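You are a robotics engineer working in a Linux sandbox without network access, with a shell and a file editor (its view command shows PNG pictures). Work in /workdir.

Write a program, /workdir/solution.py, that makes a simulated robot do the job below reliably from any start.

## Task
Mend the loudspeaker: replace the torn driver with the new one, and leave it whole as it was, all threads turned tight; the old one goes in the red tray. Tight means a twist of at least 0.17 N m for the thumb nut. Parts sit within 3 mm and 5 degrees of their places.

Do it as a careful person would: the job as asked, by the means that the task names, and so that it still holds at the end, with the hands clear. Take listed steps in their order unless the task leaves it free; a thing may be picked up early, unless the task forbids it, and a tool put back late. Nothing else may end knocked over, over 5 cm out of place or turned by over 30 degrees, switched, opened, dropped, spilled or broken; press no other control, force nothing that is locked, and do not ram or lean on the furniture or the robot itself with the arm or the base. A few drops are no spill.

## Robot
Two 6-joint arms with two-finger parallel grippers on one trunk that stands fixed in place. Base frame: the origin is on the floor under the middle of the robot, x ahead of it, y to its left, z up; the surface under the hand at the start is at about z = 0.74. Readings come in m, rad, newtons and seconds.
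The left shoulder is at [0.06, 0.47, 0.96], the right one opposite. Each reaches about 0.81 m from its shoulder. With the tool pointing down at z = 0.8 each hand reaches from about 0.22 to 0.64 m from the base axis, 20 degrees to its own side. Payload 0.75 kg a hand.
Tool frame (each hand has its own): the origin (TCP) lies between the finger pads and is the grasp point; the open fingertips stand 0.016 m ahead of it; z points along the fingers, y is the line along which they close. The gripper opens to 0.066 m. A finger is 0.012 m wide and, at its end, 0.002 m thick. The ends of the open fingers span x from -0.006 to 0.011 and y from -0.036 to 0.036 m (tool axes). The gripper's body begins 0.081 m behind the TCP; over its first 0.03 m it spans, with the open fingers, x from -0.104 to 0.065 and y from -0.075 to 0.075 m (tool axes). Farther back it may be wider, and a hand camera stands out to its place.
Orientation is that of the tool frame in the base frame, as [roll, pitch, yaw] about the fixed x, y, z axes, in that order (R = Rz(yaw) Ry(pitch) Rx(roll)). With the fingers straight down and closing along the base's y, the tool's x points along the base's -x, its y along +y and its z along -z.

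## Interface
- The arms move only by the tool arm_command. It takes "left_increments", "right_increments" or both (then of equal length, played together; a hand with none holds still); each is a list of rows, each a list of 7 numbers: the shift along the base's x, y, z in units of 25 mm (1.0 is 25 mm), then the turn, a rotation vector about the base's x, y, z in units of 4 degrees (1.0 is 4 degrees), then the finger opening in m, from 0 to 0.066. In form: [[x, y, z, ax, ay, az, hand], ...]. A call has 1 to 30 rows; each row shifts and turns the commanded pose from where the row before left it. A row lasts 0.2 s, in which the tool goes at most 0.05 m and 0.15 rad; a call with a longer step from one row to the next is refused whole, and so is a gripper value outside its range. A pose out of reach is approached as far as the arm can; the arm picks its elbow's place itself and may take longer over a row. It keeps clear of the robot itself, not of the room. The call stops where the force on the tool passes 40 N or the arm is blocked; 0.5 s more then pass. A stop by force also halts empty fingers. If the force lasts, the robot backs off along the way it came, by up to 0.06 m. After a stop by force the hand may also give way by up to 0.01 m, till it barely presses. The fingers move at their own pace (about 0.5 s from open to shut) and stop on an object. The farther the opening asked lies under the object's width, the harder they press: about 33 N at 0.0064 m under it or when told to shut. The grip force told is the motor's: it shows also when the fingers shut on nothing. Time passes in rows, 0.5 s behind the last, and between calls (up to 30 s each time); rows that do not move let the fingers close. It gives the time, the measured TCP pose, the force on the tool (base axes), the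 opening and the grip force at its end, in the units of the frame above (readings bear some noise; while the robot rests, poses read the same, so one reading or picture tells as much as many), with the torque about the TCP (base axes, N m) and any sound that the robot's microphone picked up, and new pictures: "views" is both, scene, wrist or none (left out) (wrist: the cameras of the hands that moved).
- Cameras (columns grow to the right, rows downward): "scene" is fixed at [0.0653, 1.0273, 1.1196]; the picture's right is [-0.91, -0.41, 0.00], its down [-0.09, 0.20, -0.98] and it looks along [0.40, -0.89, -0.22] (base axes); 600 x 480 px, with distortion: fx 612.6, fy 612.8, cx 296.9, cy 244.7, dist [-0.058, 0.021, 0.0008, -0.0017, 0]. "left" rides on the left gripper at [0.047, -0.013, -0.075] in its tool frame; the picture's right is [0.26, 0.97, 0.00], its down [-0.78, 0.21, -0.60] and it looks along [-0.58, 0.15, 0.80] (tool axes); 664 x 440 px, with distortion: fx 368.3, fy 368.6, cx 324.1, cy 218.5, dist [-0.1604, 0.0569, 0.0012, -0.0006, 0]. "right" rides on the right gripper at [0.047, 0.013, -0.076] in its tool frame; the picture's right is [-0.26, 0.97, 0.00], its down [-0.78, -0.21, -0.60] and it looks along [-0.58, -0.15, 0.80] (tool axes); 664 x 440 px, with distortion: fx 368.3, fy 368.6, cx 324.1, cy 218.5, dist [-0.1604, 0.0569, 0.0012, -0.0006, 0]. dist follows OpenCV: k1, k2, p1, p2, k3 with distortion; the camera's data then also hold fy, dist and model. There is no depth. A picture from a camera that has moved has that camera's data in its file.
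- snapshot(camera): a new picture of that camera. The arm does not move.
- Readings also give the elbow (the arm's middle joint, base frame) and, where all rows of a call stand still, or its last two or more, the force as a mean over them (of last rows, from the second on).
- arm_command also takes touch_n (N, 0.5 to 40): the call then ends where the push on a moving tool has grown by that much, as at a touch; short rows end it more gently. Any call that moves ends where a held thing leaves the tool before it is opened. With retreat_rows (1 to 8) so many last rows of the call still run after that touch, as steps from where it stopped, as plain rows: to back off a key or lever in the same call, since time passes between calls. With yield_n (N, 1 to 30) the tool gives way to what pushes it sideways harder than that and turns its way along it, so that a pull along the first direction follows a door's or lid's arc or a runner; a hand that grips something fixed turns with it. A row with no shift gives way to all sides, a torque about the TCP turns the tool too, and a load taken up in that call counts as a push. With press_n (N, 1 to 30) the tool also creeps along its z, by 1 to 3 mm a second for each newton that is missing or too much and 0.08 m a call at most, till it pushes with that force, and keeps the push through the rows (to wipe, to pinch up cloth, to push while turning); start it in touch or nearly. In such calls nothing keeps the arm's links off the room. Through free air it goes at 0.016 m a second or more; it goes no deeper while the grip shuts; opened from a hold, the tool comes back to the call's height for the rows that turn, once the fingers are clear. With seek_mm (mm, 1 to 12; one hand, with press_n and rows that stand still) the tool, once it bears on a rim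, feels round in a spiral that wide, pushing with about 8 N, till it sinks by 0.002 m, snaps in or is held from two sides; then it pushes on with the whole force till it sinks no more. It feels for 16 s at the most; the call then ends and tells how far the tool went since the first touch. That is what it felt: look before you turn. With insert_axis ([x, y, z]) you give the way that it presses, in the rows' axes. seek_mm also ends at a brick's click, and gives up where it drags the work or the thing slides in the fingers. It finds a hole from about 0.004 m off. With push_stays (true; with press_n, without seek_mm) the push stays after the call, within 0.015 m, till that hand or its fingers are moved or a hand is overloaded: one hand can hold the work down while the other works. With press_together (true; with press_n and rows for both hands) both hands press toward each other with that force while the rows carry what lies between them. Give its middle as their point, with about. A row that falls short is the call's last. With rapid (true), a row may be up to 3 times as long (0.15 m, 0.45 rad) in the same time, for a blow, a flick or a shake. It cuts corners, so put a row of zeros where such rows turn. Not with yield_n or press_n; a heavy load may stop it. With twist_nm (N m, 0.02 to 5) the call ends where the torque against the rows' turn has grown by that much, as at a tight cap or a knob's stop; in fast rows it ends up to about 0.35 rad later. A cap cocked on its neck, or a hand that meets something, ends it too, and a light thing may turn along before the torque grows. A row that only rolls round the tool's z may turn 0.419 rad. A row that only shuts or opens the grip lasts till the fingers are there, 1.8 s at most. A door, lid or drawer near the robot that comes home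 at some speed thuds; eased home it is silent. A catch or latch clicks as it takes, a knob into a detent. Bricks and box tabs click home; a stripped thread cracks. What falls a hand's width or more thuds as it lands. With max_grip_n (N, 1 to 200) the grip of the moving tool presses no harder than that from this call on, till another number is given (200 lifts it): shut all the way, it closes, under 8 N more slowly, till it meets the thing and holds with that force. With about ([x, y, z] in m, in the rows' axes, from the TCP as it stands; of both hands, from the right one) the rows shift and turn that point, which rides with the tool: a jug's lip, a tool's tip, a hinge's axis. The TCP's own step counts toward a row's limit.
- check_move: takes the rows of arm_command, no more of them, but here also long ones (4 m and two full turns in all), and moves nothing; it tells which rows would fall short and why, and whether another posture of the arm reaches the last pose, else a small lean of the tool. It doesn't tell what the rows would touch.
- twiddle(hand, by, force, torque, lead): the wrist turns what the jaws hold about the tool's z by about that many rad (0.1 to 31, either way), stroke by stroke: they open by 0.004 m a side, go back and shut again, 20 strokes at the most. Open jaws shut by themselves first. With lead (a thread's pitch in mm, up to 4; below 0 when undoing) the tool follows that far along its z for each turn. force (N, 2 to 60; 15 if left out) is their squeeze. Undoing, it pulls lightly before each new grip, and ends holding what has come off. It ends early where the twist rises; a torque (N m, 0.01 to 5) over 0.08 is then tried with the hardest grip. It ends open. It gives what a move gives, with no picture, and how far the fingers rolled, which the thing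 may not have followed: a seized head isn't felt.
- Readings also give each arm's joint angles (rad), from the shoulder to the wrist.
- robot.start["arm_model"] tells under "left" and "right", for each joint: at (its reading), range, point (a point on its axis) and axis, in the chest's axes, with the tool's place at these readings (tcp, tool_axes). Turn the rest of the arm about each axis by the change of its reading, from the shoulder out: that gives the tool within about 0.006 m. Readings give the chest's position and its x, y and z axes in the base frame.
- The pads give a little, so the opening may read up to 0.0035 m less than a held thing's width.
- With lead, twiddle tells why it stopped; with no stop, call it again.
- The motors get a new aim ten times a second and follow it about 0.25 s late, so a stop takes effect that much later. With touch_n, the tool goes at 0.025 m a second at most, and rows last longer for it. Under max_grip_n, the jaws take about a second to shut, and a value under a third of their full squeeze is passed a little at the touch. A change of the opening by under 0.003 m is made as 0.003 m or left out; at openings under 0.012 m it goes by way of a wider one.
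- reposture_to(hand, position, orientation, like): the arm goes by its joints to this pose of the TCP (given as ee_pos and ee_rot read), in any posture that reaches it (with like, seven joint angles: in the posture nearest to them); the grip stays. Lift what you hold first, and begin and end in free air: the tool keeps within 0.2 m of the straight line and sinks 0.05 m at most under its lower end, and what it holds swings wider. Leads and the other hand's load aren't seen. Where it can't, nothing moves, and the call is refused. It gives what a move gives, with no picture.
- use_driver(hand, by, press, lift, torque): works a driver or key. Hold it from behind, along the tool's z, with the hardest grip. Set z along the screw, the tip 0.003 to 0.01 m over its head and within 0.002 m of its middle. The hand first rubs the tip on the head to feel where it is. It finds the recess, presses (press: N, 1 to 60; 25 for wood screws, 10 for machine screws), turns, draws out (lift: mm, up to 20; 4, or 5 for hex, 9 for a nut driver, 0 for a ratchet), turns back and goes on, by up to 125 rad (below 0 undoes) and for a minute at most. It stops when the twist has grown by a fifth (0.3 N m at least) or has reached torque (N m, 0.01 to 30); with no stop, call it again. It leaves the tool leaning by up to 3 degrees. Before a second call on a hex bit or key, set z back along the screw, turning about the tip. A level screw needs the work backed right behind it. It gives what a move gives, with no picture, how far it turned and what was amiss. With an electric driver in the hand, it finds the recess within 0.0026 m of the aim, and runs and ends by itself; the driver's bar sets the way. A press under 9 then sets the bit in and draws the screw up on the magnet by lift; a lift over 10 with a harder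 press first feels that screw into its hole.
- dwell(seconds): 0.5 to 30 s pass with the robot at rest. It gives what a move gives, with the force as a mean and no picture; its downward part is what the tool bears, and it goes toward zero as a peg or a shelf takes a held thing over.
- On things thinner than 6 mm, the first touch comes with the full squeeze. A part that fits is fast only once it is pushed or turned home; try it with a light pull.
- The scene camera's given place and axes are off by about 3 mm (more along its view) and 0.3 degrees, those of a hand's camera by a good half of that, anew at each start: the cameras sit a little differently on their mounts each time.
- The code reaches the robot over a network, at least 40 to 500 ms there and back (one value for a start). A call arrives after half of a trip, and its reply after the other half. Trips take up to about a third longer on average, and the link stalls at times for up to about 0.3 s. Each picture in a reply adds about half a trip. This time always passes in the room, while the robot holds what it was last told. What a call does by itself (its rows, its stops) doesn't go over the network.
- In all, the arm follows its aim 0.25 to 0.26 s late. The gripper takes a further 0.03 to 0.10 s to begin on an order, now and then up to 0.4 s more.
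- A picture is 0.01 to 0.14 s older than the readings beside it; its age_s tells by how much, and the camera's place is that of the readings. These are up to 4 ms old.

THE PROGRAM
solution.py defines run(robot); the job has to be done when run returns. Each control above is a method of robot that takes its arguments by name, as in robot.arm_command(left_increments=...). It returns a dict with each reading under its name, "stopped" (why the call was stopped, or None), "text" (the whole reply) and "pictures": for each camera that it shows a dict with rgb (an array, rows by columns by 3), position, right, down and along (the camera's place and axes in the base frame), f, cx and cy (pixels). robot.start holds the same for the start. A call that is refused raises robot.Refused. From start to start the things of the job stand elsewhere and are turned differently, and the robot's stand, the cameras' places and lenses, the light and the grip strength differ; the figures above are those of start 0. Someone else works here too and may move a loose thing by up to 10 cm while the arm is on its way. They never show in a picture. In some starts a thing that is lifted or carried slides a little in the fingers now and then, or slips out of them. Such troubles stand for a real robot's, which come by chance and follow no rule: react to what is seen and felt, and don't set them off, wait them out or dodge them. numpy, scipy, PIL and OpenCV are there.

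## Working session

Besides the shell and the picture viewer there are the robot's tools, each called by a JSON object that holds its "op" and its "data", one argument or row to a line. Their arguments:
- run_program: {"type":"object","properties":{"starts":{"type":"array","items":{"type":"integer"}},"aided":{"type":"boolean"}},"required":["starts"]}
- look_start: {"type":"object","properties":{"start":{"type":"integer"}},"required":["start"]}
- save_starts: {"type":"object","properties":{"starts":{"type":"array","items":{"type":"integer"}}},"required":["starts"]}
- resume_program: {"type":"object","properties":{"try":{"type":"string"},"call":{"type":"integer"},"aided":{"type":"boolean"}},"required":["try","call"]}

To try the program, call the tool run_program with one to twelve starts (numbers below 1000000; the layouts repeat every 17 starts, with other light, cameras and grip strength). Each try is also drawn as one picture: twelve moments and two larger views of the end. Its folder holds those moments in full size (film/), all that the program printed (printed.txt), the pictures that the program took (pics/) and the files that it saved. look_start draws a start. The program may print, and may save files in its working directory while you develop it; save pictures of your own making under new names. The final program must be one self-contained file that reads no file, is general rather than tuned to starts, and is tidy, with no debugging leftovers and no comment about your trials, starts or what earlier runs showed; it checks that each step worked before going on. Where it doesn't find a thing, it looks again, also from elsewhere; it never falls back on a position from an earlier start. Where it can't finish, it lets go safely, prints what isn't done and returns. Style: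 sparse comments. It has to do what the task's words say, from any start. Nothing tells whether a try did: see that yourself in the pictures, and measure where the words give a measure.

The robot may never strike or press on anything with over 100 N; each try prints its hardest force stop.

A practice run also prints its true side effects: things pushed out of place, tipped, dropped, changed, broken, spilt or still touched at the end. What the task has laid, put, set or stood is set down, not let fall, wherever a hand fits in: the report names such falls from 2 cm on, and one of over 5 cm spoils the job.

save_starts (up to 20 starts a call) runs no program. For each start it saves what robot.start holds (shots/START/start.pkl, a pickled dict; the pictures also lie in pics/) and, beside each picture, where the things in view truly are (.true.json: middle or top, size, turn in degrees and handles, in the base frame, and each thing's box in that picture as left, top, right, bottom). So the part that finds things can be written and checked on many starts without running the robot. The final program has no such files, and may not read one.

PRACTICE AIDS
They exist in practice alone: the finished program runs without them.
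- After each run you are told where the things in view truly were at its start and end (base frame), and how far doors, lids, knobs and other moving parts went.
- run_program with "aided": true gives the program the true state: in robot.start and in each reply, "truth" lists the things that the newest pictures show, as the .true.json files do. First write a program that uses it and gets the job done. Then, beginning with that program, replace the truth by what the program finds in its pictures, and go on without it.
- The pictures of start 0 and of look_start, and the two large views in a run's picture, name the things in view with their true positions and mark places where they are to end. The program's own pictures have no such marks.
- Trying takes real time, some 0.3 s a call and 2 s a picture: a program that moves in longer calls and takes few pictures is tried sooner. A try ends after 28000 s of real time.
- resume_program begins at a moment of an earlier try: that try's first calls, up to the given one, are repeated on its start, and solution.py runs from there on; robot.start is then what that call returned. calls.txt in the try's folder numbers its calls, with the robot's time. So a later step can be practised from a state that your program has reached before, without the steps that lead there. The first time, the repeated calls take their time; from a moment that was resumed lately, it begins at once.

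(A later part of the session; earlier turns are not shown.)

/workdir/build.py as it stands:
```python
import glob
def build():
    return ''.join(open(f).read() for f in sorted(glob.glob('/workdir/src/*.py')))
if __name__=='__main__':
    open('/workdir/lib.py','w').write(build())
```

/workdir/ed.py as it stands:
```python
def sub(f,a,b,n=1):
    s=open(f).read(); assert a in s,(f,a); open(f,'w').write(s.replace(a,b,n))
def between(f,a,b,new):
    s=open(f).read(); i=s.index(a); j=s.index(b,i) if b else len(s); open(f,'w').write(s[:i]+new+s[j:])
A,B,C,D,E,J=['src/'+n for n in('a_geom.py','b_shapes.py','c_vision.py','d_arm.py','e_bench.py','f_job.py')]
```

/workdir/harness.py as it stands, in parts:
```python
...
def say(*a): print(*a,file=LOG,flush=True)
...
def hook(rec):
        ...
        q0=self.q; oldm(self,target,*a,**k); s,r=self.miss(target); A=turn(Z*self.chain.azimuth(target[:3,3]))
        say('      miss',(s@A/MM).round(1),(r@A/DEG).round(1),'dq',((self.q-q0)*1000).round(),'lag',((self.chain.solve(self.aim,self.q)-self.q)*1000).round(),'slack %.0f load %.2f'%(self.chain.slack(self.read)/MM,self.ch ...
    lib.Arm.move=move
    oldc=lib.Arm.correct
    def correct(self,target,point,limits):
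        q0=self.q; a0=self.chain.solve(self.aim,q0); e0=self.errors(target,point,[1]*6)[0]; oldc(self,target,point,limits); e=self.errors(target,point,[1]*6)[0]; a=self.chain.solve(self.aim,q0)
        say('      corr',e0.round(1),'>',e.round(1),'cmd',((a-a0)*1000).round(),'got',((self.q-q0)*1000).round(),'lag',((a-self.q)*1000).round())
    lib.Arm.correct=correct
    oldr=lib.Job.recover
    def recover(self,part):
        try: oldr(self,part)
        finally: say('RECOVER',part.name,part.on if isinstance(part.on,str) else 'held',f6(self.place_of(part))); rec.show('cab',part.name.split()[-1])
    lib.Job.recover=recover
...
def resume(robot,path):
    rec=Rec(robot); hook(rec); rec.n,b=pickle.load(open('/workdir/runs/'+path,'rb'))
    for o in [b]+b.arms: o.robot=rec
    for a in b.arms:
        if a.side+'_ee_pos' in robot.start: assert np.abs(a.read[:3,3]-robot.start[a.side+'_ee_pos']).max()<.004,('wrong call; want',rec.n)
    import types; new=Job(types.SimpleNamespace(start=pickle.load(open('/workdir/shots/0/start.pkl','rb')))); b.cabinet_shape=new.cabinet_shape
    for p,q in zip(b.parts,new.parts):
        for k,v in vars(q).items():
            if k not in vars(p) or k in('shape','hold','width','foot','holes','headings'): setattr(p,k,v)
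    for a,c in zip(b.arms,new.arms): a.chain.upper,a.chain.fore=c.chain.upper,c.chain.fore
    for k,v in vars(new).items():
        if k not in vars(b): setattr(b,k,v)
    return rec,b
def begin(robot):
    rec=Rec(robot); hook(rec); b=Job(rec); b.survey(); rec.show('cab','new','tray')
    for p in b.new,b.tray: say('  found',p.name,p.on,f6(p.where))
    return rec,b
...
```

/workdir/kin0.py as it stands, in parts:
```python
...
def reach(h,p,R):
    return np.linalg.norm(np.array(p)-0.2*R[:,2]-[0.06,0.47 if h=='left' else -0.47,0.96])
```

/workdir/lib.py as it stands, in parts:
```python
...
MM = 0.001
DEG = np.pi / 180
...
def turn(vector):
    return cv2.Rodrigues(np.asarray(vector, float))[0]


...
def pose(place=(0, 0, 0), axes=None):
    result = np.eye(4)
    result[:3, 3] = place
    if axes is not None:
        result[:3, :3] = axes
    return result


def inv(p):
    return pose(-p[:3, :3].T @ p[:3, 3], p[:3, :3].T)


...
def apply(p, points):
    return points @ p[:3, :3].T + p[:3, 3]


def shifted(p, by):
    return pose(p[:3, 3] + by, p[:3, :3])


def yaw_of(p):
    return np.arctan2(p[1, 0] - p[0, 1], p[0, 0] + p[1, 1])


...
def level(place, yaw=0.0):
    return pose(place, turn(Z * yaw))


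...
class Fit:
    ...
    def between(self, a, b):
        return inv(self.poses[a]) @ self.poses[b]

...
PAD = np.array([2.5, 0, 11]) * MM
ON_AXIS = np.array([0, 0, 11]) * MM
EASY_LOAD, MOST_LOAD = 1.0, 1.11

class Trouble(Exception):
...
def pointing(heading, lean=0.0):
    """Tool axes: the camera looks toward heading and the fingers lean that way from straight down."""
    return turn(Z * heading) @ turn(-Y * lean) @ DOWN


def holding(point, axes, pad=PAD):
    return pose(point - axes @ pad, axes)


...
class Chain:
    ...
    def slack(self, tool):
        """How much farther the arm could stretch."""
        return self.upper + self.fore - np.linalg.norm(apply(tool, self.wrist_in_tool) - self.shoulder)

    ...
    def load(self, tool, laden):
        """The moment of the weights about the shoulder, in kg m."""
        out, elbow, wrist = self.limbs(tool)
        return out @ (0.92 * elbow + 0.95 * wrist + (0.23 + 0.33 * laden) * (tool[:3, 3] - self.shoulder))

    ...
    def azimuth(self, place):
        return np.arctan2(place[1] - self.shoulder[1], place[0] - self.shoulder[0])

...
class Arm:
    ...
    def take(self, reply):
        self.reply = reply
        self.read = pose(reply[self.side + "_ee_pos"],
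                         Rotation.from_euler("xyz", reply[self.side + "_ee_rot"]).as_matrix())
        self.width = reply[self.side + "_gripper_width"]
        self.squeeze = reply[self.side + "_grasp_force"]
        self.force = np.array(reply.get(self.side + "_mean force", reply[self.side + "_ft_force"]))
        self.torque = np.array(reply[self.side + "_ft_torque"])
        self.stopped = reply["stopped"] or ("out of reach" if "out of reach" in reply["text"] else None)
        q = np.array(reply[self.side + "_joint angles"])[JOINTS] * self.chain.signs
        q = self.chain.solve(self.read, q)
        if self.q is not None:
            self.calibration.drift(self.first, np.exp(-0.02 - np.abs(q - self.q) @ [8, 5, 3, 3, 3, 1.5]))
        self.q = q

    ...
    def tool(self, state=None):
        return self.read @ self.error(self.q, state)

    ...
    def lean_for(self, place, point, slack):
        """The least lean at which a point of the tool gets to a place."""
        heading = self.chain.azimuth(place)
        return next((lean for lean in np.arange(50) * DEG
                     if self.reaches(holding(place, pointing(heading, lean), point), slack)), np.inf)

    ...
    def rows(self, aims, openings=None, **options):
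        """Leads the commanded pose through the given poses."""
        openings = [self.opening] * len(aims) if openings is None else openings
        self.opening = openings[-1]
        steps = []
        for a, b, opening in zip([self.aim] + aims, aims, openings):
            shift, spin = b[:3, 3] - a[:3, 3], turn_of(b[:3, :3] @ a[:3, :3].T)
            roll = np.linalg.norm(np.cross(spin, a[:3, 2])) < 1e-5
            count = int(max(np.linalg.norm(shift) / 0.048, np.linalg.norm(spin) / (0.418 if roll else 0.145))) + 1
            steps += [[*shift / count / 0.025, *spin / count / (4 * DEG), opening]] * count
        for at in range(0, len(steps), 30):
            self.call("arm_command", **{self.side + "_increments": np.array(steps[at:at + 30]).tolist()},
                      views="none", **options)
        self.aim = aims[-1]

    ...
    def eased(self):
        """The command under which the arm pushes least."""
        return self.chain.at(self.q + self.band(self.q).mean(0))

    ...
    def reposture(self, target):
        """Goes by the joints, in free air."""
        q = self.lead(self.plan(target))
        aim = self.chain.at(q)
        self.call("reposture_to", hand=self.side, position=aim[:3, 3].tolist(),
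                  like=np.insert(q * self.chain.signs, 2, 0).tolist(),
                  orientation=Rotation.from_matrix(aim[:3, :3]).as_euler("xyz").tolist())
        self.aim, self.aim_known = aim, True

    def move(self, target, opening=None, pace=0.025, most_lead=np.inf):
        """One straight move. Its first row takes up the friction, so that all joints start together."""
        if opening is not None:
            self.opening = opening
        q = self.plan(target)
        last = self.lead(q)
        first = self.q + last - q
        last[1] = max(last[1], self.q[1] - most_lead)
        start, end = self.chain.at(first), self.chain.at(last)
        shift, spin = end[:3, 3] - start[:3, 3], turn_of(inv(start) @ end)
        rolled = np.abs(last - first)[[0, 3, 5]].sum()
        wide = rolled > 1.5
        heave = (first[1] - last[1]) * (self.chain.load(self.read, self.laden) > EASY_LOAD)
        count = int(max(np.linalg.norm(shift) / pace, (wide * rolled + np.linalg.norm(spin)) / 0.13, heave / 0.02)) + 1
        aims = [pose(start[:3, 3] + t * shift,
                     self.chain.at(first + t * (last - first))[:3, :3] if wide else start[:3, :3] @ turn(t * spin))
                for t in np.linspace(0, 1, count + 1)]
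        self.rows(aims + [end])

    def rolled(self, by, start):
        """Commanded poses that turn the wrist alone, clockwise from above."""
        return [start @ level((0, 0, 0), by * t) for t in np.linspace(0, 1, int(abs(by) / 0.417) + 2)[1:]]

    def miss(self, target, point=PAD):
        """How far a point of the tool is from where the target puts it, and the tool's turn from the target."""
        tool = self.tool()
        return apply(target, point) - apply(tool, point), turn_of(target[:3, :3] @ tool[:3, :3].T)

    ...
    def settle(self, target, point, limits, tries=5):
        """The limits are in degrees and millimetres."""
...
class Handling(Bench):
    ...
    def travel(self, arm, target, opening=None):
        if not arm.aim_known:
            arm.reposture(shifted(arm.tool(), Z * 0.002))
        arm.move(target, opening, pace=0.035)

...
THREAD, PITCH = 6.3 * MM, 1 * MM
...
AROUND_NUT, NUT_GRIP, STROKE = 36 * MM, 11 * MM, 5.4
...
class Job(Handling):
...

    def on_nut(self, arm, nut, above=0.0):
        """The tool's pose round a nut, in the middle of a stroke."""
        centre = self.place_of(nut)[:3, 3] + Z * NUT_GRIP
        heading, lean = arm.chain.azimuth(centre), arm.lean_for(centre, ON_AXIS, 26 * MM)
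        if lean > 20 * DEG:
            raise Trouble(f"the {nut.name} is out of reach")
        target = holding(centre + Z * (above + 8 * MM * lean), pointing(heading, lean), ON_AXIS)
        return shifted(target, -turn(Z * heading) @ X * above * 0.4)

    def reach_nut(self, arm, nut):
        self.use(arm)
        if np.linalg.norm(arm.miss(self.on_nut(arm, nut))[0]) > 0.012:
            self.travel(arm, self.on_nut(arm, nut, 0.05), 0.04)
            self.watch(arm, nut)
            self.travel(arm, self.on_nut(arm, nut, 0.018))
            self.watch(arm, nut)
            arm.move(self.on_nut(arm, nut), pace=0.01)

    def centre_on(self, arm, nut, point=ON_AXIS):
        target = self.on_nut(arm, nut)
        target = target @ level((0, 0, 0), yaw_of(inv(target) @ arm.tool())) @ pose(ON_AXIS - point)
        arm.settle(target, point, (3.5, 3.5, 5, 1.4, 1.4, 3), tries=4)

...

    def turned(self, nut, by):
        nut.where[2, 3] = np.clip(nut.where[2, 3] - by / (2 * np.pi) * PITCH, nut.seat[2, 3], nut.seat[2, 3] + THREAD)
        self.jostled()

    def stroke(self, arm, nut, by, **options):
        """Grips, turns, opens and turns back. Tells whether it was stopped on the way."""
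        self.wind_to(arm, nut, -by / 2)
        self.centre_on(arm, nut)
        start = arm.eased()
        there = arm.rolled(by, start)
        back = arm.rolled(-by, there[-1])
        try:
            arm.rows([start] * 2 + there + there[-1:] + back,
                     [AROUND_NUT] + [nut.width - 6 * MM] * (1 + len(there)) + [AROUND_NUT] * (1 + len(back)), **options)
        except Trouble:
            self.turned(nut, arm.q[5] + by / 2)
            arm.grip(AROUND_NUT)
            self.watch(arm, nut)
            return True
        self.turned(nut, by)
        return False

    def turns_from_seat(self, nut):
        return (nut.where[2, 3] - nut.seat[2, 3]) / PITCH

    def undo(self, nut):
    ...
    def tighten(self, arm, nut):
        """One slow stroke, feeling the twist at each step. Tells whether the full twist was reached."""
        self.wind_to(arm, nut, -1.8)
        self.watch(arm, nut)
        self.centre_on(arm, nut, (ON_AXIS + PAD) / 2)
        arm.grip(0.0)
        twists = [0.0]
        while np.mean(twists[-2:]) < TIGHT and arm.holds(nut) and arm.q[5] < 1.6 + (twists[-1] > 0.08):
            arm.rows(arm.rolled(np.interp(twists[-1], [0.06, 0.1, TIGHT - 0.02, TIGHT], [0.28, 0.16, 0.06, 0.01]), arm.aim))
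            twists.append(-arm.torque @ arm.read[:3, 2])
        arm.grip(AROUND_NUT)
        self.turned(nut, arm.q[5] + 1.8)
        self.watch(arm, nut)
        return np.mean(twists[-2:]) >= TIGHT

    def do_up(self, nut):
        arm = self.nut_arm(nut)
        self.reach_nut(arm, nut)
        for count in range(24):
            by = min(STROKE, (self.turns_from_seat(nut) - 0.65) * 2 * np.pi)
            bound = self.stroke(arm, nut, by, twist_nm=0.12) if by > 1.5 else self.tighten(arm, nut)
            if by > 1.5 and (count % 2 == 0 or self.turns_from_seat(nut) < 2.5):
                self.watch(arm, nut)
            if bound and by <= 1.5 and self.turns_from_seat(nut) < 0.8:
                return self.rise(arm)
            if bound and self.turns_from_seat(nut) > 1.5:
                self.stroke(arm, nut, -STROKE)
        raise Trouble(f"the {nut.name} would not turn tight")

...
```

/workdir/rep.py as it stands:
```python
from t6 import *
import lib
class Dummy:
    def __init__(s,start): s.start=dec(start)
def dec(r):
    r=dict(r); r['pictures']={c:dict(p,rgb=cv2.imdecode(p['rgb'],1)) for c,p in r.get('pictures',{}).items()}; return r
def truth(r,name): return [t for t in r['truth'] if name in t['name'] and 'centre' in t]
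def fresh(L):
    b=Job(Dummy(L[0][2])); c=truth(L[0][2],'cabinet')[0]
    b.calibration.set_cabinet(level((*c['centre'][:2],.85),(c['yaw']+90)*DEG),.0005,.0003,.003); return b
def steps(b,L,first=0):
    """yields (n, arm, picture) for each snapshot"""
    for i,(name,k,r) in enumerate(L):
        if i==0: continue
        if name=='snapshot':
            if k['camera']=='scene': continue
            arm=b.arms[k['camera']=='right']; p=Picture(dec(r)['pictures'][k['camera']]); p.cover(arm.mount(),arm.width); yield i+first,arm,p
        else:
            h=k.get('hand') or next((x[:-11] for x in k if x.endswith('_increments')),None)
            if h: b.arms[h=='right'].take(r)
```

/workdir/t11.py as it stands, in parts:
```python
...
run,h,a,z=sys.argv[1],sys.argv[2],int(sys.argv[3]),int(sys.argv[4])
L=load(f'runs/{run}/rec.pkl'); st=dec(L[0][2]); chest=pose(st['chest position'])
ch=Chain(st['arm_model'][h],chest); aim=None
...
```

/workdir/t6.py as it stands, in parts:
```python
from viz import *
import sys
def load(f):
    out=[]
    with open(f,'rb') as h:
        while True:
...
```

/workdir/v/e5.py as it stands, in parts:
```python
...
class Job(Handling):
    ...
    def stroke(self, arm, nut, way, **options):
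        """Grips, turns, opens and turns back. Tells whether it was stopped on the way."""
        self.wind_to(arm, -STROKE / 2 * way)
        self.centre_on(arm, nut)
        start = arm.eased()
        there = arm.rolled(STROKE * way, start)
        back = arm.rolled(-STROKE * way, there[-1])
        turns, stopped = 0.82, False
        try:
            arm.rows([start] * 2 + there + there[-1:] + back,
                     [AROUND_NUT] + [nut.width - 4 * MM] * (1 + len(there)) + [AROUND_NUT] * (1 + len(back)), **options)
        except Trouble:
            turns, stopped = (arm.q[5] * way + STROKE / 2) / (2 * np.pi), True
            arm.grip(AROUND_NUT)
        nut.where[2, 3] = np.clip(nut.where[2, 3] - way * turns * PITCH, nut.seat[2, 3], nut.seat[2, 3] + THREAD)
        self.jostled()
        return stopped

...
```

```bash
cd /workdir; cat > ctx.sh <<'E'
# usage: ctx.sh run pattern before after [nth]
f=/workdir/runs/$1/log.txt; n=$(grep -an "$2" $f | sed -n "${5:-1}p" | cut -d: -f1); a=$((n-$3)); [ $a -lt 1 ] && a=1
sed -n "$a,$((n+$4))p" $f | sed "s/ dq \[.*lag/ lag/; s/arm_ //; s/stops so far.*//; s/; the commanded.*//; s/ (\(left\|right\) hand)//; s/{'twist_nm': 0.12}//; s/ \(gg\|td\|nd\|ls\|rs\):[0-9./]*//g; s/jump \[[^|]*|/jump [/; s/  */ /g" | grep -av "seek\|TRUTH" | cut -c1-${W:-170}
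E
sh ctx.sh 034_start4 PRINT 14 0 1; echo; sh ctx.sh 034_start4 PRINT 14 0 2; echo;  sh ctx.sh 034_start10 PRINT 12 0 1
```

```text
 corr [-0.1 -2.6 -0. 1.1 1.8 -4.1] > [-0.7 -2.7 -0.7 0.1 -0.4 0.5] cmd [ 0. 24. 0. -13. -7. -3.] got [ -1. 9. -2. -13. -5. -12.] lag [ 1. -10. 0. 2. -8. 3.]
 #441 t688 l n29 d[ 0.2 -0.6 11.1] r1 -> [412.3 20.9 911.8] F[ 4.2 -3.9 6.9] T[0.12, 0.11, -0.03] w23.5 g32 stopped in row 3: the torque grew by the amount asked
 #442 t689 l n2 d[0. 0. 0.] r0 -> [412. 20.3 911.7] F[-0.4 0.4 0.7] T[0.01, -0.07, -0.03] w35.6 g0
 look #443 l 1.6s cab 0.80/225 jump [ 0.42 0.01 0.19] ln:0.71/168 turns 4.93
 #444 t693 l n15 d[ 0.7 -2.9 11.4] r303 -> [413.8 18.5 912.8] F[ 6.2 -6.2 0.3] T[0.1, 0.03, 0.0] w35.6 g0
 #445 t694 l n1 d[-4.5 7.4 -1.2] r3 -> [409.1 24.4 912.3] F[ 5.4 -7.1 0.3] T[0.0, -0.04, 0.0] w35.6 g0
 corr [-1.6 -4.1 -0.2 -1.8 1. -1.3] > [-1.6 -6. -1.2 6.3 1.1 -0.5] cmd [ 2. 2. 0. 0. 42. -27.] got [ -0. -9. 19. 1. 22. -18.] lag [ 8. -40. 27. 19. -12. 10.]
 #446 t695 l n1 d[ 4.5 -4. 0. ] r2 -> [411.2 21.7 914.6] F[-1.6 0.3 -1.5] T[0.05, 0.01, 0.01] w35.6 g0
 corr [-1.6 -6. -1.2 6.3 1.1 -0.5] > [-1.6 -5.1 -0.8 2.6 1.1 -3. ] cmd [ 2. -0. 0. 0. -29. 13.] got [ -0. 3. -13. -0. -6. 7.] lag [ 10. -43. 40. 19. -36. 16.]
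 #447 t696 l n1 d[ 1.5 -0.2 -22.8] r2 -> [413.1 19.2 905.2] F[-1.4 0.9 1. ] T[0.12, 0.01, 0.01] w35.6 g0
 corr [-1.6 -5.1 -0.8 2.6 1.1 -3. ] > [-1.6 -4.9 -0.4 -0.6 1.1 6.4] cmd [ 2. 40. 0. 0. -14. 6.] got [ 0. 17. -1. 1. -19. 7.] lag [ 11. -20. 41. 18. -31. 15.]
 #448 t697 l n1 d[-3. 5.7 18.6] r0 -> [410.6 26. 906. ] F[ 0. -1. -1.2] T[-0.07, -0.04, -0.01] w35.6 g0
 corr [-1.6 -4.9 -0.4 -0.6 1.1 6.4] > [-1.6 -6.9 -0.3 6.8 -1.1 5.9] cmd [ 2. -33. 0. 0. 39. -0.] got [ 4. 0. -2. -1. 37. 6.] lag [ 10. -53. 43. 19. -28. 9.]
 #449 t704 l n29 d[ 0.2 -3.3 -0.4] r1 -> [412.4 24.3 907.4] F[ 5.3 -6.7 1.2] T[0.06, 0.02, 0.01] w36.5 g0
PRINT Trying again, as the fingers are off the left nut

 #528 t856 l n2 d[0. 0. 0.] r0 -> [412.2 31.8 911.2] F[ 2.8 -3.3 1.7] T[0.06, 0.03, -0.02] w35.9 g0
 look #529 l 2.6s cab 0.86/113 jump [ -1.95 1.77 -0.20] ln:0.68/164 turns 1.32
 look #530 l 2.1s cab 0.86/112 jump [ 0.04 0.00 -0.02] ln:0.69/164 turns 1.38
 #531 t860 l n5 d[ 1.2 -1.5 10.1] r55 -> [413.3 30.9 917.6] F[-2. 1.8 -1.2] T[-0.06, -0.05, 0.0] w35.9 g0
 #532 t860 l n1 d[ -5.8 5.8 -23.7] r4 -> [409.4 35.6 907.7] F[-0.4 0.6 1.2] T[0.0, -0.07, -0.06] w35.9 g0
 corr [ 0.7 -4.5 0. -2. -1.1 -9.9] > [ 0.7 -7. -0.2 4.8 -0.9 0.3] cmd [ -0. 43. 0. 5. 31. -11.] got [ 0. 13. 10. 1. 19. -4.] lag [ 4. -5. 21. 17. -12. -6.]
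 #533 t861 l n1 d[-0.4 -6.3 -0.5] r1 -> [409.5 33.2 902.7] F[-2.1 2.5 -0.3] T[0.04, 0.09, -0.03] w35.9 g0
 corr [ 0.7 -7. -0.2 4.8 -0.9 0.3] > [ 0.7 -6.9 -0.9 2.8 0.5 5.3] cmd [ -8. -0. 0. 0. -24. -5.] got [ -2. 14. -11. 0. -5. -13.] lag [ -1. -19. 32. 17. -31. 2.]
 #534 t862 l n1 d[ 2.4 -3. 19.1] r3 -> [410.9 30.6 904.4] F[-0.3 -0.9 -2.2] T[-0.04, -0.04, 0.02] w35.9 g0
 corr [ 0.7 -6.9 -0.9 2.8 0.5 5.3] > [ 0.9 -6.1 -0.7 -0.3 1.1 3.5] cmd [ -0. -34. 0. 0. -11. 9.] got [ -0. 2. -11. 3. -6. 2.] lag [ -1. -55. 43. 14. -37. 8.]
 #535 t863 l n1 d[3.6 2.7 1.1] r1 -> [414.5 32.1 909.9] F[-1.2 0.5 -1.2] T[-0.08, -0.02, -0.01] w35.9 g0
 corr [ 0.9 -6.1 -0.7 -0.3 1.1 3.5] > [-0.5 -5.4 -0.3 -1.5 -3. -2. ] cmd [ -0. -2. 0. -23. -0. 7.] got [ -2. -8. -3. -24. -1. 8.] lag [ 0. -48. 45. 15. -36. 6.]
 #536 t870 l n27 d[2.6 1.2 2.9] r1 -> [418.5 30. 927.1] F[-0.1 0.5 0.4] T[-0.08, 0.03, 0.0] w35.9 g0
 look #537 l 1.8s cab 0.82/214 jump [ 1.33 0.15 0.43] ln:0.68/148 turns 1.06
PRINT Trying again, as the fingers are off the left nut

 #347 t597 r n1 d[ -2.8 -2. -37.2] r4 -> [413.3 -18.8 896.8] F[-0.1 0.2 9.8] T[0.11, 0.05, 0.01] w35.2 g0
 corr [ -1.9 -3.9 -0.1 -6.2 1.2 -24.9] > [-1.8 -7.4 -0.9 -2. 1.4 9.9] cmd [ 2. 67. -3. -0. 4. -11.] got [ 0. 50. 20. -3. -9. -15.] lag [ 8. -33. 70. -13. -44. 7.]
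 #348 t598 r n1 d[-7.4 -7.4 17.1] r2 -> [406.9 -26.6 900. ] F[ 3.3 4.6 -0.8] T[0.05, -0.04, 0.01] w35.6 g0
 corr [-1.8 -7.4 -0.9 -2. 1.4 9.9] > [ -1.9 -10.3 -0.5 8.6 1.1 6.7] cmd [ 2. -28. -2. -0. 61. 14.] got [ 0. 4. -15. 1. 62. 8.] lag [ 10. -64. 83. -14. -44. 13.]
 #349 t599 r n1 d[3.9 7. 4.6] r3 -> [410.4 -21.5 907.3] F[-0.4 -1.5 -0.6] T[0.01, 0.0, -0.02] w35.6 g0
 corr [ -1.9 -10.3 -0.5 8.6 1.1 6.7] > [-1.8 -8.1 0.2 2.1 0.7 -0.6] cmd [ 2. -1. -15. -0. -27. 8.] got [ 1. -5. -18. 0. -16. 13.] lag [ 12. -61. 86. -14. -56. 8.]
 #350 t600 r n1 d[ 1.9 3.7 -0.3] r1 -> [412.6 -17. 911.5] F[1.1 1.9 0.6] T[-0.07, 0.01, 0.02] w35.6 g0
 corr [-1.8 -8.1 0.2 2.1 0.7 -0.6] > [-2. -6.5 -0.6 -3.1 -0.3 -4.8] cmd [ 1. 9. -18. -0. -9. -17.] got [ 1. 7. -30. 3. -4. -12.] lag [ 12. -59. 98. -18. -60. 3.]
 #351 t602 r n29 d[ 4.5 -0.5 12.5] r1 -> [415.7 -19.6 926.4] F[-1.2 -1.3 0.6] T[0.01, -0.02, 0.03] w18.4 g0 right hand out of reach, approached as far as the arm can: row
 #352 t604 r n2 d[0. 0. 0.] r0 -> [415.3 -19.3 927.2] F[-1.1 -1.5 0.5] T[0.03, -0.03, -0.02] w35.6 g0
 look #353 r 1.5s cab 0.73/309 jump [ -0.51 -1.57 0.01] ln:0.65/9 rn:0.64/148 turns 4.06
 look #354 r 1.6s cab 0.73/309 jump [ 0.00 -0.02 -0.00] ln:0.64/9 rn:0.65/148 turns 4.22
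PRINT Trying again, as the fingers are off the right nut
```

```bash
cd /workdir; for r in 024 034; do echo $r; grep -a "stopped in\|out of reach" runs/${r}_*/log.txt | grep -av PRINT | sed "s/runs.0.._start//; s/.log.txt: *//; s/ t[0-9]* arm_//; s/ d\[.*\] r[0-9]* //; s/{'twist_nm': 0.12}/T/; s/->.*\] w/ w/; s/stopped in//; s/(\(left\|right\) hand)//; s/; the comm.*//; s/the held thing left the tool/LEFT/; s/the torque grew by the amount asked/TORQ/; s/\(left\|right\) hand out of reach.*(row/OOR/; s/the arm is stretched; short by//; s/stops so.*//; s/  */ /g" | cut -c1-70 | paste - - - | column -t -s$'\t'; done; grep -ac " n2[0-9] d.*r[0-9] " runs/024_*/log.txt | cut -d: -f2 | paste -sd+ | bc;  grep -ac " n2[0-9] d.*r[0-9] " runs/034_*/log.txt | cut -d: -f2 | paste -sd+ | bc
```

```text
024
034bash: column: command not found
bash: column: command not found
bash: bc: command not found
bash: bc: command not found
```

```bash
cd /workdir; cat > stops.sh <<'E'
grep -a "stopped in\|out of reach" runs/$1_*/log.txt | grep -av PRINT | sed "s/runs.0.._start//; s/.log.txt: *//; s/ t[0-9]* arm_//; s/ d\[.*\] r[0-9]* //; s/{'twist_nm': 0.12}/T/; s/->.*\] w/ w/; s/stopped in//; s/(\(left\|right\) hand)//; s/; the comm.*//; s/the held thing left the tool/LEFT/; s/the torque grew by the amount asked/TORQ/; s/\(left\|right\) hand out of reach.*(row/OOR/; s/the arm is stretched; short by//; s/stops so.*//; s/  */ /g" | cut -c1-60 | paste -d'|' - - - 
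E
for r in 024 034; do echo $r; sh stops.sh $r; cat runs/${r}_*/log.txt | grep -ac " n2[0-9] d.*r[0-9] "; done
```

```text
024
0#155 l n2 w20.3 g33 |0#156 l n10 w20.3 g33 |0#157 l n10 w20.3 g33 
0#158 l n10 w20.3 g33 |2#351 r n29T w24.0 g18 row 5 : TORQ|2#412 r n29T w21.6 g1 row 6 : LEFT
2#428 r n29T w21.9 g1 row 6 : LEFT|2#446 r n29T w21.3 g6 row 5 : TORQ|3#18 l n29 w21.9 g4 row 7 : LEFT
3#25 l n29 w20.8 g0 OOR 13: 0.002 m and 0.349 rad)|3#27 l n13 w35.8 g0 OOR 6: 0.002 m and 0.192 rad)|4#342 r n29T w21.6 g0 row 14 : LEFT
5#162 l n2 w20.1 g33 |5#163 l n9 w20.1 g33 |5#164 l n9 w20.1 g33 
7#153 l n2 w20.2 g33 |7#154 l n10 w20.2 g33 |7#155 l n10 w20.2 g33 
7#156 l n10 w20.2 g33 |8#12 r n29 w18.7 g2 row 14 : LEFT|8#18 r n29 w20.6 g0 OOR 5: 0.002 m and 0.279 rad)
8#26 r n29 w20.4 g0 row 8 : LEFT|8#28 r n7 w35.5 g0 OOR 4: 0.002 m and 0.14 rad)|8#42 r n29 w21.6 g1 row 7 : LEFT
8#49 r n1 w35.5 g0 OOR 1: 0.013 m and 0.017 rad)|8#64 r n29 w19.4 g3 row 13 : LEFT|8#70 r n1 w36.5 g0 OOR 1: 0.038 m and 0.087 rad)
9#178 l n4 w20.3 g33 |9#448 l n29T w20.7 g0 |9#464 l n30T w21.3 g0 OOR 13: 0.002 m and 0.279 rad) 
9#467 l n6 w36.3 g0 OOR 6: 0.002 m and 0.419 rad) |9#479 l n29T w22.0 g0 |9#497 l n29T w19.8 g1 
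9#517 l n29T w19.6 g1 |9#530 l n1 w35.9 g0 OOR 1: 0.016 m and 0.017 rad) |
254
034
1#360 r n29T w23.9 g26 row 7 : TORQ|1#374 r n29T w19.2 g0 row 15 : LEFT|1#472 l n29T w23.9 g26 row 13 : TORQ
1#479 l n29 w19.1 g0 row 6 : LEFT|1#497 l n29T w25.0 g33 row 5 : TORQ|1#505 l n29 w17.3 g0 row 5 : LEFT
1#521 l n29T w23.8 g28 row 3 : TORQ|1#544 l n29T w24.3 g32 row 3 : TORQ|1#557 l n29T w18.9 g0 row 3 : LEFT
10#337 r n29T w23.2 g32 row 6 : TORQ|10#351 r n29T w18.4 g0 OOR 9: 0.003 m and 0.14 rad)|10#367 r n29T w24.0 g32 row 5 : TORQ
10#387 r n29T w19.2 g0 row 3 : LEFT|10#407 r n29T w23.6 g32 row 4 : TORQ|10#426 r n29T w23.2 g32 row 3 : TORQ
10#451 r n29T w23.2 g32 row 15 : TORQ|10#457 r n1 w36.0 g0 OOR 1: 0.009 m and 0.017 rad)|11#340 r n29T w23.8 g29 row 6 : TORQ
13#324 r n5 w0.0 g24 row 5 : LEFT|14#357 r n29T w23.7 g20 row 12 : TORQ|15#74 r n29 w20.9 g5 row 7 : LEFT
15#83 r n29 w23.4 g19 OOR 13: 0.002 m and 0.14 rad)|15#100 r n29 w19.4 g0 row 7 : LEFT|15#117 r n29 w18.7 g1 row 6 : LEFT
15#133 r n29 w19.4 g1 row 6 : LEFT|16#329 l n29T w23.9 g26 row 4 : TORQ|16#343 l n29T w19.8 g2 row 5 : LEFT
16#358 l n29T w20.0 g0 row 5 : LEFT|16#375 l n29T w24.7 g33 row 5 : TORQ|3#17 l n29 w19.9 g2 row 13 : LEFT
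3#38 l n29 w19.6 g0 row 14 : LEFT|3#47 l n29 w18.7 g0 row 6 : LEFT|3#55 l n29 w18.7 g0 row 2 : LEFT
3#79 l n29 w19.3 g0 row 14 : LEFT|3#101 l n29 w18.7 g0 row 7 : LEFT|3#388 r n11 w0.0 g26 heard: thud row 11 : LEFT
3#458 r n29T w23.2 g32 row 5 : TORQ|4#441 l n29T w23.5 g32 row 3 : TORQ|4#469 l n29T w23.8 g32 row 5 : TORQ
4#485 l n29T w23.2 g29 row 3 : TORQ|4#527 l n17T w19.2 g0 row 2 : LEFT|6#13 l n29 w18.9 g0 row 6 : LEFT
6#211 r n11 w0.0 g23 row 7 : LEFT|6#450 l n29T w18.9 g0 row 7 : TORQ|6#459 l n29 w36.3 g0 OOR 1: 0.005 m and 0.052 rad)
6#462 l n15 w36.3 g0 OOR 4: 0.002 m and 0.349 rad)|6#476 l n29T w18.6 g0 row 15 : LEFT|6#500 l n29T w19.2 g0 row 6 : LEFT
6#516 l n29T w24.0 g32 row 3 : TORQ|6#524 l n29 w19.2 g0 row 2 : LEFT|6#531 l n29T w19.5 g3 row 13 : LEFT
8#16 r n29 w19.7 g1 row 6 : LEFT|8#34 r n29 w19.9 g2 row 6 : LEFT|8#52 r n29 w19.4 g1 row 6 : LEFT
9#487 r n29T w23.6 g22 row 6 : TORQ|9#496 r n15 w35.5 g0 OOR 5: 0.002 m and 0.419 rad)|9#528 r n29T w23.9 g26 row 5 : TORQ
9#596 r n5 w36.3 g0 OOR 1: 0.012 m and 0.017 rad)||
348
```

```bash
cd /workdir; cat > t22.py <<'E'
from rep import *
import glob
S=pickle.load(open('shots/0/start.pkl','rb')); b=Job(types.SimpleNamespace(start=S)) if 0 else None
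import types
b=Job(types.SimpleNamespace(start=S))
for run in sys.argv[1:]:
    L=load(f'runs/{run}/rec.pkl'); prev={}; print(run); dirty={}
    for i,(n,k,r) in enumerate(L):
        h=k.get('hand') or next((x[:-11] for x in k if x.endswith('_increments')),None)
        if not h: continue
        if n=='reposture_to': dirty[h]=False
        if n=='arm_command' and len(k[h+'_increments'])>16 and np.ptp(np.array(k[h+'_increments'])[:,6])>.01 and h in prev and (r['stopped'] or 'ALL' in os.environ if (os:=__import__('os')) else 0) and not dirty[h]:
            A=tool(prev[h],h); B=tool(r,h); c=b.arms[h=='right'].chain; W=turn(Z*c.azimuth(A[:3,3]))
            d=apply(B,ON_AXIS)-apply(A,ON_AXIS)
            print('  ',i,h[0],'lean %.1f slack %.0f'%(np.arccos(-A[2,2])/DEG,c.slack(A)/MM),'q5 %.1f>%.1f'%(prev[h][h+'_joint angles'][6],r[h+'_joint angles'][6]),'out/side/up',(d@W/MM).round(1),'tool',(d@B[:3,:3]/MM).round(1),'tilt',(np.cross(A[:3,2],B[:3,2])@W/DEG).round(1)[:2],(r['stopped'] or '')[11:].replace('(right hand)','').replace('(left hand)','')[:26])
        if r['stopped'] or 'out of reach' in r['text']: dirty[h]=True
        prev[h]=r
E
python3 t22.py 034_start3 034_start15 034_start8 034_start6 034_start1 034_start10 034_start4 034_start11 034_start14 034_start16 034_start9; ALL=1 python3 t22.py 034_start13 | head -16;  ALL=1 python3 t22.py 034_start14 | head -10
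```

```text
034_start3
   17 l lean 12.6 slack 27 q5 -2.7>1.8 out/side/up [-1.7  7.2  3.2] tool [-7.6 -0.5 -2.9] tilt [0.3 0.1] row 13 : the held thing le
   38 l lean 13.9 slack 28 q5 -2.7>2.2 out/side/up [-0.8 -2.6  5. ] tool [ 1.9  0.9 -5.3] tilt [-0.2 -0.5] row 14 : the held thing le
   79 l lean 13.3 slack 26 q5 -2.7>1.8 out/side/up [-2.3  4.9  5.7] tool [-5.5 -0.1 -5.6] tilt [0.1 0.7] row 14 : the held thing le
   101 l lean 13.9 slack 23 q5 -2.7>-0.7 out/side/up [ 1.  -0.6  3.2] tool [-1.5  0.9 -2.9] tilt [ 0.1 -0.3] row 7 : the held thing lef
   458 r lean 1.7 slack 49 q5 -2.7>-1.8 out/side/up [-0.5 -1.5  0.7] tool [ 1.3  0.8 -0.7] tilt [-0.1  0.1] row 5 : the torque grew by
034_start15
   74 r lean 11.9 slack 28 q5 2.7>0.8 out/side/up [-1.9 -0.8  5.4] tool [-0.2 -1.2 -5.6] tilt [-0.1  0.4] row 7 : the held thing lef
   100 r lean 9.7 slack 24 q5 2.7>0.9 out/side/up [ 0.3 18.3  1.4] tool [13.7 12.1 -1.2] tilt [ 0.9 -0.2] row 7 : the held thing lef
   117 r lean 9.4 slack 25 q5 2.7>1.2 out/side/up [-1.8 17.   0.8] tool [16.1  5.9 -1.1] tilt [0.9 0.3] row 6 : the held thing lef
   133 r lean 9.7 slack 25 q5 2.7>1.2 out/side/up [-2.2 19.  -1.3] tool [18.1  6.2  0.8] tilt [0.9 0.4] row 6 : the held thing lef
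034_start8
   16 r lean 19.2 slack 27 q5 2.7>1.2 out/side/up [-1.5 10.1  2.3] tool [ 9.5  3.1 -3.1] tilt [0.5 0.3] row 6 : the held thing lef
   34 r lean 20.2 slack 28 q5 2.7>1.3 out/side/up [-0.7  5.8  2.1] tool [ 5.2  2.1 -2.5] tilt [0.3 0.1] row 6 : the held thing lef
   52 r lean 21.5 slack 28 q5 2.7>1.4 out/side/up [-1.8 10.2  2.3] tool [10.   1.7 -3.2] tilt [0.5 0.2] row 6 : the held thing lef
034_start6
   13 l lean 12.4 slack 27 q5 -2.7>-1.3 out/side/up [-2.2 13.2  2. ] tool [13.   2.7 -2.3] tilt [0.8 0.4] row 6 : the held thing lef
   450 l lean 10.4 slack 20 q5 2.7>1.7 out/side/up [-2.2  1.4  4.1] tool [-1.6  1.3 -4.4] tilt [0.2 0.3] row 7 : the torque grew by
   476 l lean 12.4 slack 26 q5 2.7>-2.4 out/side/up [-1.5  8.6  2.4] tool [ 5.  -7.  -2.6] tilt [0.4 0.2] row 15 : the held thing le
   500 l lean 12.1 slack 24 q5 2.7>1.3 out/side/up [  1.4 -14.9   4.9] tool [14.1 -5.9 -4.2] tilt [-0.8 -0.3] row 6 : the held thing lef
   516 l lean 13.5 slack 29 q5 2.7>2.6 out/side/up [ 0.1 -0.1  0.5] tool [ 0.2 -0.1 -0.5] tilt [ 0.1 -0.1] row 3 : the torque grew by
034_start1
   360 r lean 2.4 slack 52 q5 -2.7>-1.2 out/side/up [-1.1 -1.  -0.3] tool [1.3 0.7 0.3] tilt [-0.2  0.1] row 7 : the torque grew by
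   472 l lean 13.3 slack 21 q5 2.7>-1.0 out/side/up [ 0.  -0.2  0.7] tool [-0.3  0.  -0.7] tilt [-0.2 -0.2] row 13 : the torque grew b
   497 l lean 14.9 slack 27 q5 2.7>2.2 out/side/up [-0.3  0.1 -0.2] tool [-0.3  0.2  0.1] tilt [-0.1  0.3] row 5 : the torque grew by
   521 l lean 14.4 slack 25 q5 2.7>2.7 out/side/up [ 0.1 -1.  -0.2] tool [0.4 0.9 0.3] tilt [-0.1 -0. ] row 3 : the torque grew by
   544 l lean 15.2 slack 27 q5 2.7>2.6 out/side/up [ 0.6 -0.8  1.9] tool [ 1.4  0.3 -1.6] tilt [-0.4 -0.2] row 3 : the torque grew by
034_start10
   337 r lean 0.7 slack 21 q5 -2.7>-1.3 out/side/up [ 0.9  1.4 -0.2] tool [-1.6 -0.5  0.2] tilt [ 0.  -0.2] row 6 : the torque grew by
   367 r lean 2.0 slack 26 q5 -2.7>-2.0 out/side/up [0.  2.  0.2] tool [-1.9 -0.8 -0.2] tilt [-0.1 -0. ] row 5 : the torque grew by
   407 r lean 1.7 slack 28 q5 -2.7>-2.2 out/side/up [ 0.1 -0.2 -0.1] tool [0.2 0.1 0.1] tilt [-0.1 -0.1] row 4 : the torque grew by
034_start4
   441 l lean 2.7 slack 16 q5 2.7>2.6 out/side/up [-0.8 -0.9  1. ] tool [-0.2  1.2 -1. ] tilt [0.  0.3] row 3 : the torque grew by
   469 l lean 3.2 slack 31 q5 2.7>2.1 out/side/up [-1.8  0.4 -2.2] tool [-1.1  1.6  2.1] tilt [-0.2 -0. ] row 5 : the torque grew by
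034_start11
   340 r lean 2.8 slack 79 q5 -2.7>-2.0 out/side/up [0.8 0.4 0.4] tool [-0.  -0.9 -0.4] tilt [ 0.  -0.2] row 6 : the torque grew by
034_start14
   357 r lean 3.4 slack 47 q5 -2.7>1.2 out/side/up [ 0.2 -0.7  0.8] tool [-0.7 -0.1 -0.8] tilt [ 0.1 -0.2] row 12 : the torque grew b
034_start16
   329 l lean 6.5 slack 22 q5 2.7>2.2 out/side/up [-0.1 -0.2  0. ] tool [ 0.1  0.2 -0. ] tilt [-0.2 -0.1] row 4 : the torque grew by
   358 l lean 11.1 slack 28 q5 2.7>1.7 out/side/up [-2.  -5.6  2. ] tool [ 5.4  2.2 -2.2] tilt [-0.3  0.6] row 5 : the held thing lef
   375 l lean 11.4 slack 28 q5 2.7>1.9 out/side/up [-0.4  0.2  0.7] tool [-0.3  0.2 -0.8] tilt [-0.2 -0. ] row 5 : the torque grew by
034_start9
   487 r lean 2.0 slack 16 q5 -2.7>-1.5 out/side/up [ 0.3  0.1 -1. ] tool [-0.1 -0.3  1. ] tilt [-0.1  0.1] row 6 : the torque grew by
   528 r lean 2.0 slack 22 q5 -2.7>-1.7 out/side/up [1.  1.  0.2] tool [-0.8 -1.2 -0.2] tilt [ 0.1 -0.2] row 5 : the torque grew by
034_start13
   10 l lean 0.9 slack 51 q5 -2.7>-2.7 out/side/up [-0.1 -0.7 -0.9] tool [-0.4  0.5  0.9] tilt [-0.  -0.1] 
   15 l lean 1.3 slack 52 q5 -2.7>-2.7 out/side/up [ 0.3  0.5 -0.2] tool [ 0.5 -0.3  0.2] tilt [ 0.  -0.1] 
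   17 l lean 0.7 slack 52 q5 -2.7>-2.7 out/side/up [0.2 0.2 1.2] tool [ 0.2 -0.1 -1.2] tilt [ 0.1 -0.2] 
   20 l lean 0.7 slack 53 q5 -2.7>-2.7 out/side/up [ 0.2 -0.4  0.3] tool [-0.   0.4 -0.3] tilt [ 0.1 -0. ] 
   21 l lean 0.6 slack 52 q5 -2.7>-2.7 out/side/up [0.6 0.2 1.1] tool [ 0.6  0.1 -1.1] tilt [ 0.  -0.2] 
   24 l lean 0.8 slack 53 q5 -2.7>-2.7 out/side/up [0.6 0.7 0.6] tool [ 0.9 -0.3 -0.6] tilt [-0.1 -0.2] 
   25 l lean 0.6 slack 53 q5 -2.7>-2.7 out/side/up [0.3 0.7 1. ] tool [ 0.6 -0.5 -1. ] tilt [ 0.  -0.1] 
   27 l lean 0.5 slack 53 q5 -2.7>-2.7 out/side/up [0.3 0.5 0.5] tool [ 0.5 -0.3 -0.5] tilt [ 0.  -0.1] 
   29 l lean 0.4 slack 53 q5 -2.7>-2.6 out/side/up [ 0.5 -0.2  0.7] tool [ 0.4  0.4 -0.7] tilt [-0.  -0.2] 
   60 r lean 4.7 slack 47 q5 2.7>2.7 out/side/up [0.6 0.2 0.6] tool [ 0.6  0.1 -0.6] tilt [ 0.  -0.3] 
   63 r lean 4.7 slack 48 q5 2.7>2.7 out/side/up [ 0.2 -0.1  0.5] tool [ 0.1  0.2 -0.5] tilt [-0.1 -0.2] 
   64 r lean 4.8 slack 48 q5 2.7>2.7 out/side/up [-0.4 -0.2  1.9] tool [-0.5  0.1 -1.9] tilt [-0.1 -0.1] 
   66 r lean 4.8 slack 48 q5 2.7>2.7 out/side/up [ 0.6 -0.5  0.9] tool [ 0.2  0.7 -0.9] tilt [ 0.1 -0.1] 
   68 r lean 4.7 slack 48 q5 2.7>2.7 out/side/up [ 0.2 -1.   1.2] tool [-0.3  1.1 -1.1] tilt [-0.2 -0.2] 
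   70 r lean 4.8 slack 48 q5 2.7>2.7 out/side/up [0.  0.1 0.6] tool [ 0.1 -0.1 -0.6] tilt [-0.  -0.1] 
034_start14
   11 l lean 11.5 slack 28 q5 -2.7>-2.7 out/side/up [ 1.2 -0.1  2.5] tool [ 1.4  0.9 -2.2] tilt [ 0.  -0.5] 
   13 l lean 12.0 slack 28 q5 -2.7>-2.7 out/side/up [0.2 0.1 1.8] tool [ 0.6  0.2 -1.7] tilt [-0.  -0.2] 
   15 l lean 11.8 slack 28 q5 -2.7>-2.7 out/side/up [0.5 0.4 0.9] tool [ 0.8 -0.  -0.8] tilt [ 0.1 -0.2] 
   17 l lean 12.1 slack 28 q5 -2.7>-2.7 out/side/up [-0.6  0.1 -0.7] tool [-0.6 -0.4  0.6] tilt [0.1 0.1] 
   18 l lean 12.0 slack 29 q5 -2.7>-2.7 out/side/up [0.4 0.5 2.7] tool [ 1.1 -0.  -2.6] tilt [ 0.  -0.4] 
   20 l lean 12.4 slack 29 q5 -2.7>-2.7 out/side/up [-0.5 -1.   1.3] tool [-0.6  0.8 -1.4] tilt [-0.1  0.2] 
   21 l lean 12.3 slack 29 q5 -2.7>-2.7 out/side/up [-0.2 -0.1  2.5] tool [ 0.3  0.2 -2.5] tilt [ 0.  -0.2] 
   24 l lean 12.7 slack 29 q5 -2.7>-2.7 out/side/up [-0.4  0.8  0.9] tool [ 0.2 -0.8 -1. ] tilt [ 0.1 -0. ] 
   26 l lean 12.7 slack 30 q5 -2.7>-2.6 out/side/up [-0.3 -0.3  0. ] tool [-0.4  0.1 -0.1] tilt [-0.  -0.1] 
```

```bash
cd /workdir; grep -n "ON_AXIS\|aim_known" src/*.py | cut -c1-150; cat > e1.py <<'E'
from ed import *
sub(D,"ON_AXIS = np.array([0, 0, 11]) * MM\n","")
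sub(D,'''        """Commanded poses that turn the wrist alone, clockwise from above."""
        return [start @ level((0, 0, 0), by * t) for t in np.linspace(0, 1, int(abs(by) / 0.417) + 2)[1:]]''',
'''        """Commanded poses that turn the hand about the middle of its pads, clockwise from above."""
        return [start @ level(PAD, by * t) @ pose(-PAD) for t in np.linspace(0, 1, int(abs(by) / 0.417) + 2)[1:]]''')
sub(D,'''    def move(self, target, opening=None''','''    def regain_aim(self):
        if not self.aim_known:
            self.reposture(self.tool())

    def move(self, target, opening=None''')
sub(J,'''        if not arm.aim_known:
            arm.reposture(shifted(arm.tool(), Z * 0.002))
''','''        arm.regain_aim()
''')
between(J,'    def on_nut(self','    def reach_nut','''    def on_nut(self, arm, nut, above=0.0):
        """The tool's pose round a nut, in the middle of a stroke."""
        centre = apply(self.cabinet, nut.seat[:3, 3]) + Z * (NUT_GRIP + 0.3 * PITCH * self.turns_from_seat(nut))
        heading, lean = arm.chain.azimuth(centre), arm.lean_for(centre, PAD, 18 * MM)
        if lean > 20 * DEG:
            raise Trouble(f"the {nut.name} is out of reach")
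        target = holding(centre + Z * (above + 8 * MM * lean), pointing(heading, lean))
        return shifted(target, -turn(Z * heading) @ X * above * 0.4)

''')
between(J,'    def centre_on(self','    def turned','''    def centre_on(self, arm, nut):
        target = self.on_nut(arm, nut)
        target = target @ level(PAD, yaw_of(inv(target) @ arm.tool())) @ pose(-PAD)
        arm.settle(target, PAD, (3.5, 3.5, 5, 1.4, 1.4, 2.5), tries=4)

    def wind_to(self, arm, nut, angle):
        """Turns the open fingers round a nut."""
        if np.linalg.norm(arm.miss(self.on_nut(arm, nut))[0][:2]) > 5 * MM:
            raise Trouble(f"the fingers are off the {nut.name}")
        arm.regain_aim()
        if abs(angle - arm.q[5]) > 0.15:
            arm.rows(arm.rolled(angle - arm.q[5], arm.eased()))

''')
sub(J,"self.centre_on(arm, nut, (ON_AXIS + PAD) / 2)","self.centre_on(arm, nut)")
sub(J,"nut.width - 6 * MM","nut.width - 4 * MM")
sub(J,"twist_nm=0.12","twist_nm=0.2")
sub('harness.py',"    oldr=lib.Job.recover","""    oldt=lib.Job.stroke
    def stroke(self,arm,nut,by,**k):
        r=oldt(self,arm,nut,by,**k); say('    stroke miss',(arm.miss(self.on_nut(arm,nut))[0]@arm.tool()[:3,:3]/MM).round(1),'lean %.1f slack %.0f'%(np.arccos(-arm.tool()[2,2])/DEG,arm.chain.slack(arm.read)/MM)); return r
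    lib.Job.stroke=stroke
    oldr=lib.Job.recover""")
E
python3 e1.py; python3 build.py; grep -n ON_AXIS lib.py; cat > solution.py <<'E'
import sys; sys.path.insert(0,'/workdir')
from harness import *
def run(robot):
    rec,b=begin(robot); b.undo(b.nuts[0]); b.do_up(b.nuts[0]); b.undo(b.nuts[1]); b.do_up(b.nuts[1])
E
```

```text
src/d_arm.py:9:ON_AXIS = np.array([0, 0, 11]) * MM
src/d_arm.py:182:        self.aim, self.aim_known = self.chain.at(self.q + self.band(self.q)[1]), False
src/d_arm.py:282:        self.aim, self.aim_known = aim, True
src/f_job.py:35:        if not arm.aim_known:
src/f_job.py:281:        heading, lean = arm.chain.azimuth(centre), arm.lean_for(centre, ON_AXIS, 26 * MM)
src/f_job.py:284:        target = holding(centre + Z * (above + 8 * MM * lean), pointing(heading, lean), ON_AXIS)
src/f_job.py:296:    def centre_on(self, arm, nut, point=ON_AXIS):
src/f_job.py:298:        target = target @ level((0, 0, 0), yaw_of(inv(target) @ arm.tool())) @ pose(ON_AXIS - point)
src/f_job.py:303:        if np.linalg.norm(arm.miss(self.on_nut(arm, nut), ON_AXIS)[0][:2]) > 4.5 * MM:
src/f_job.py:350:        self.centre_on(arm, nut, (ON_AXIS + PAD) / 2)
```

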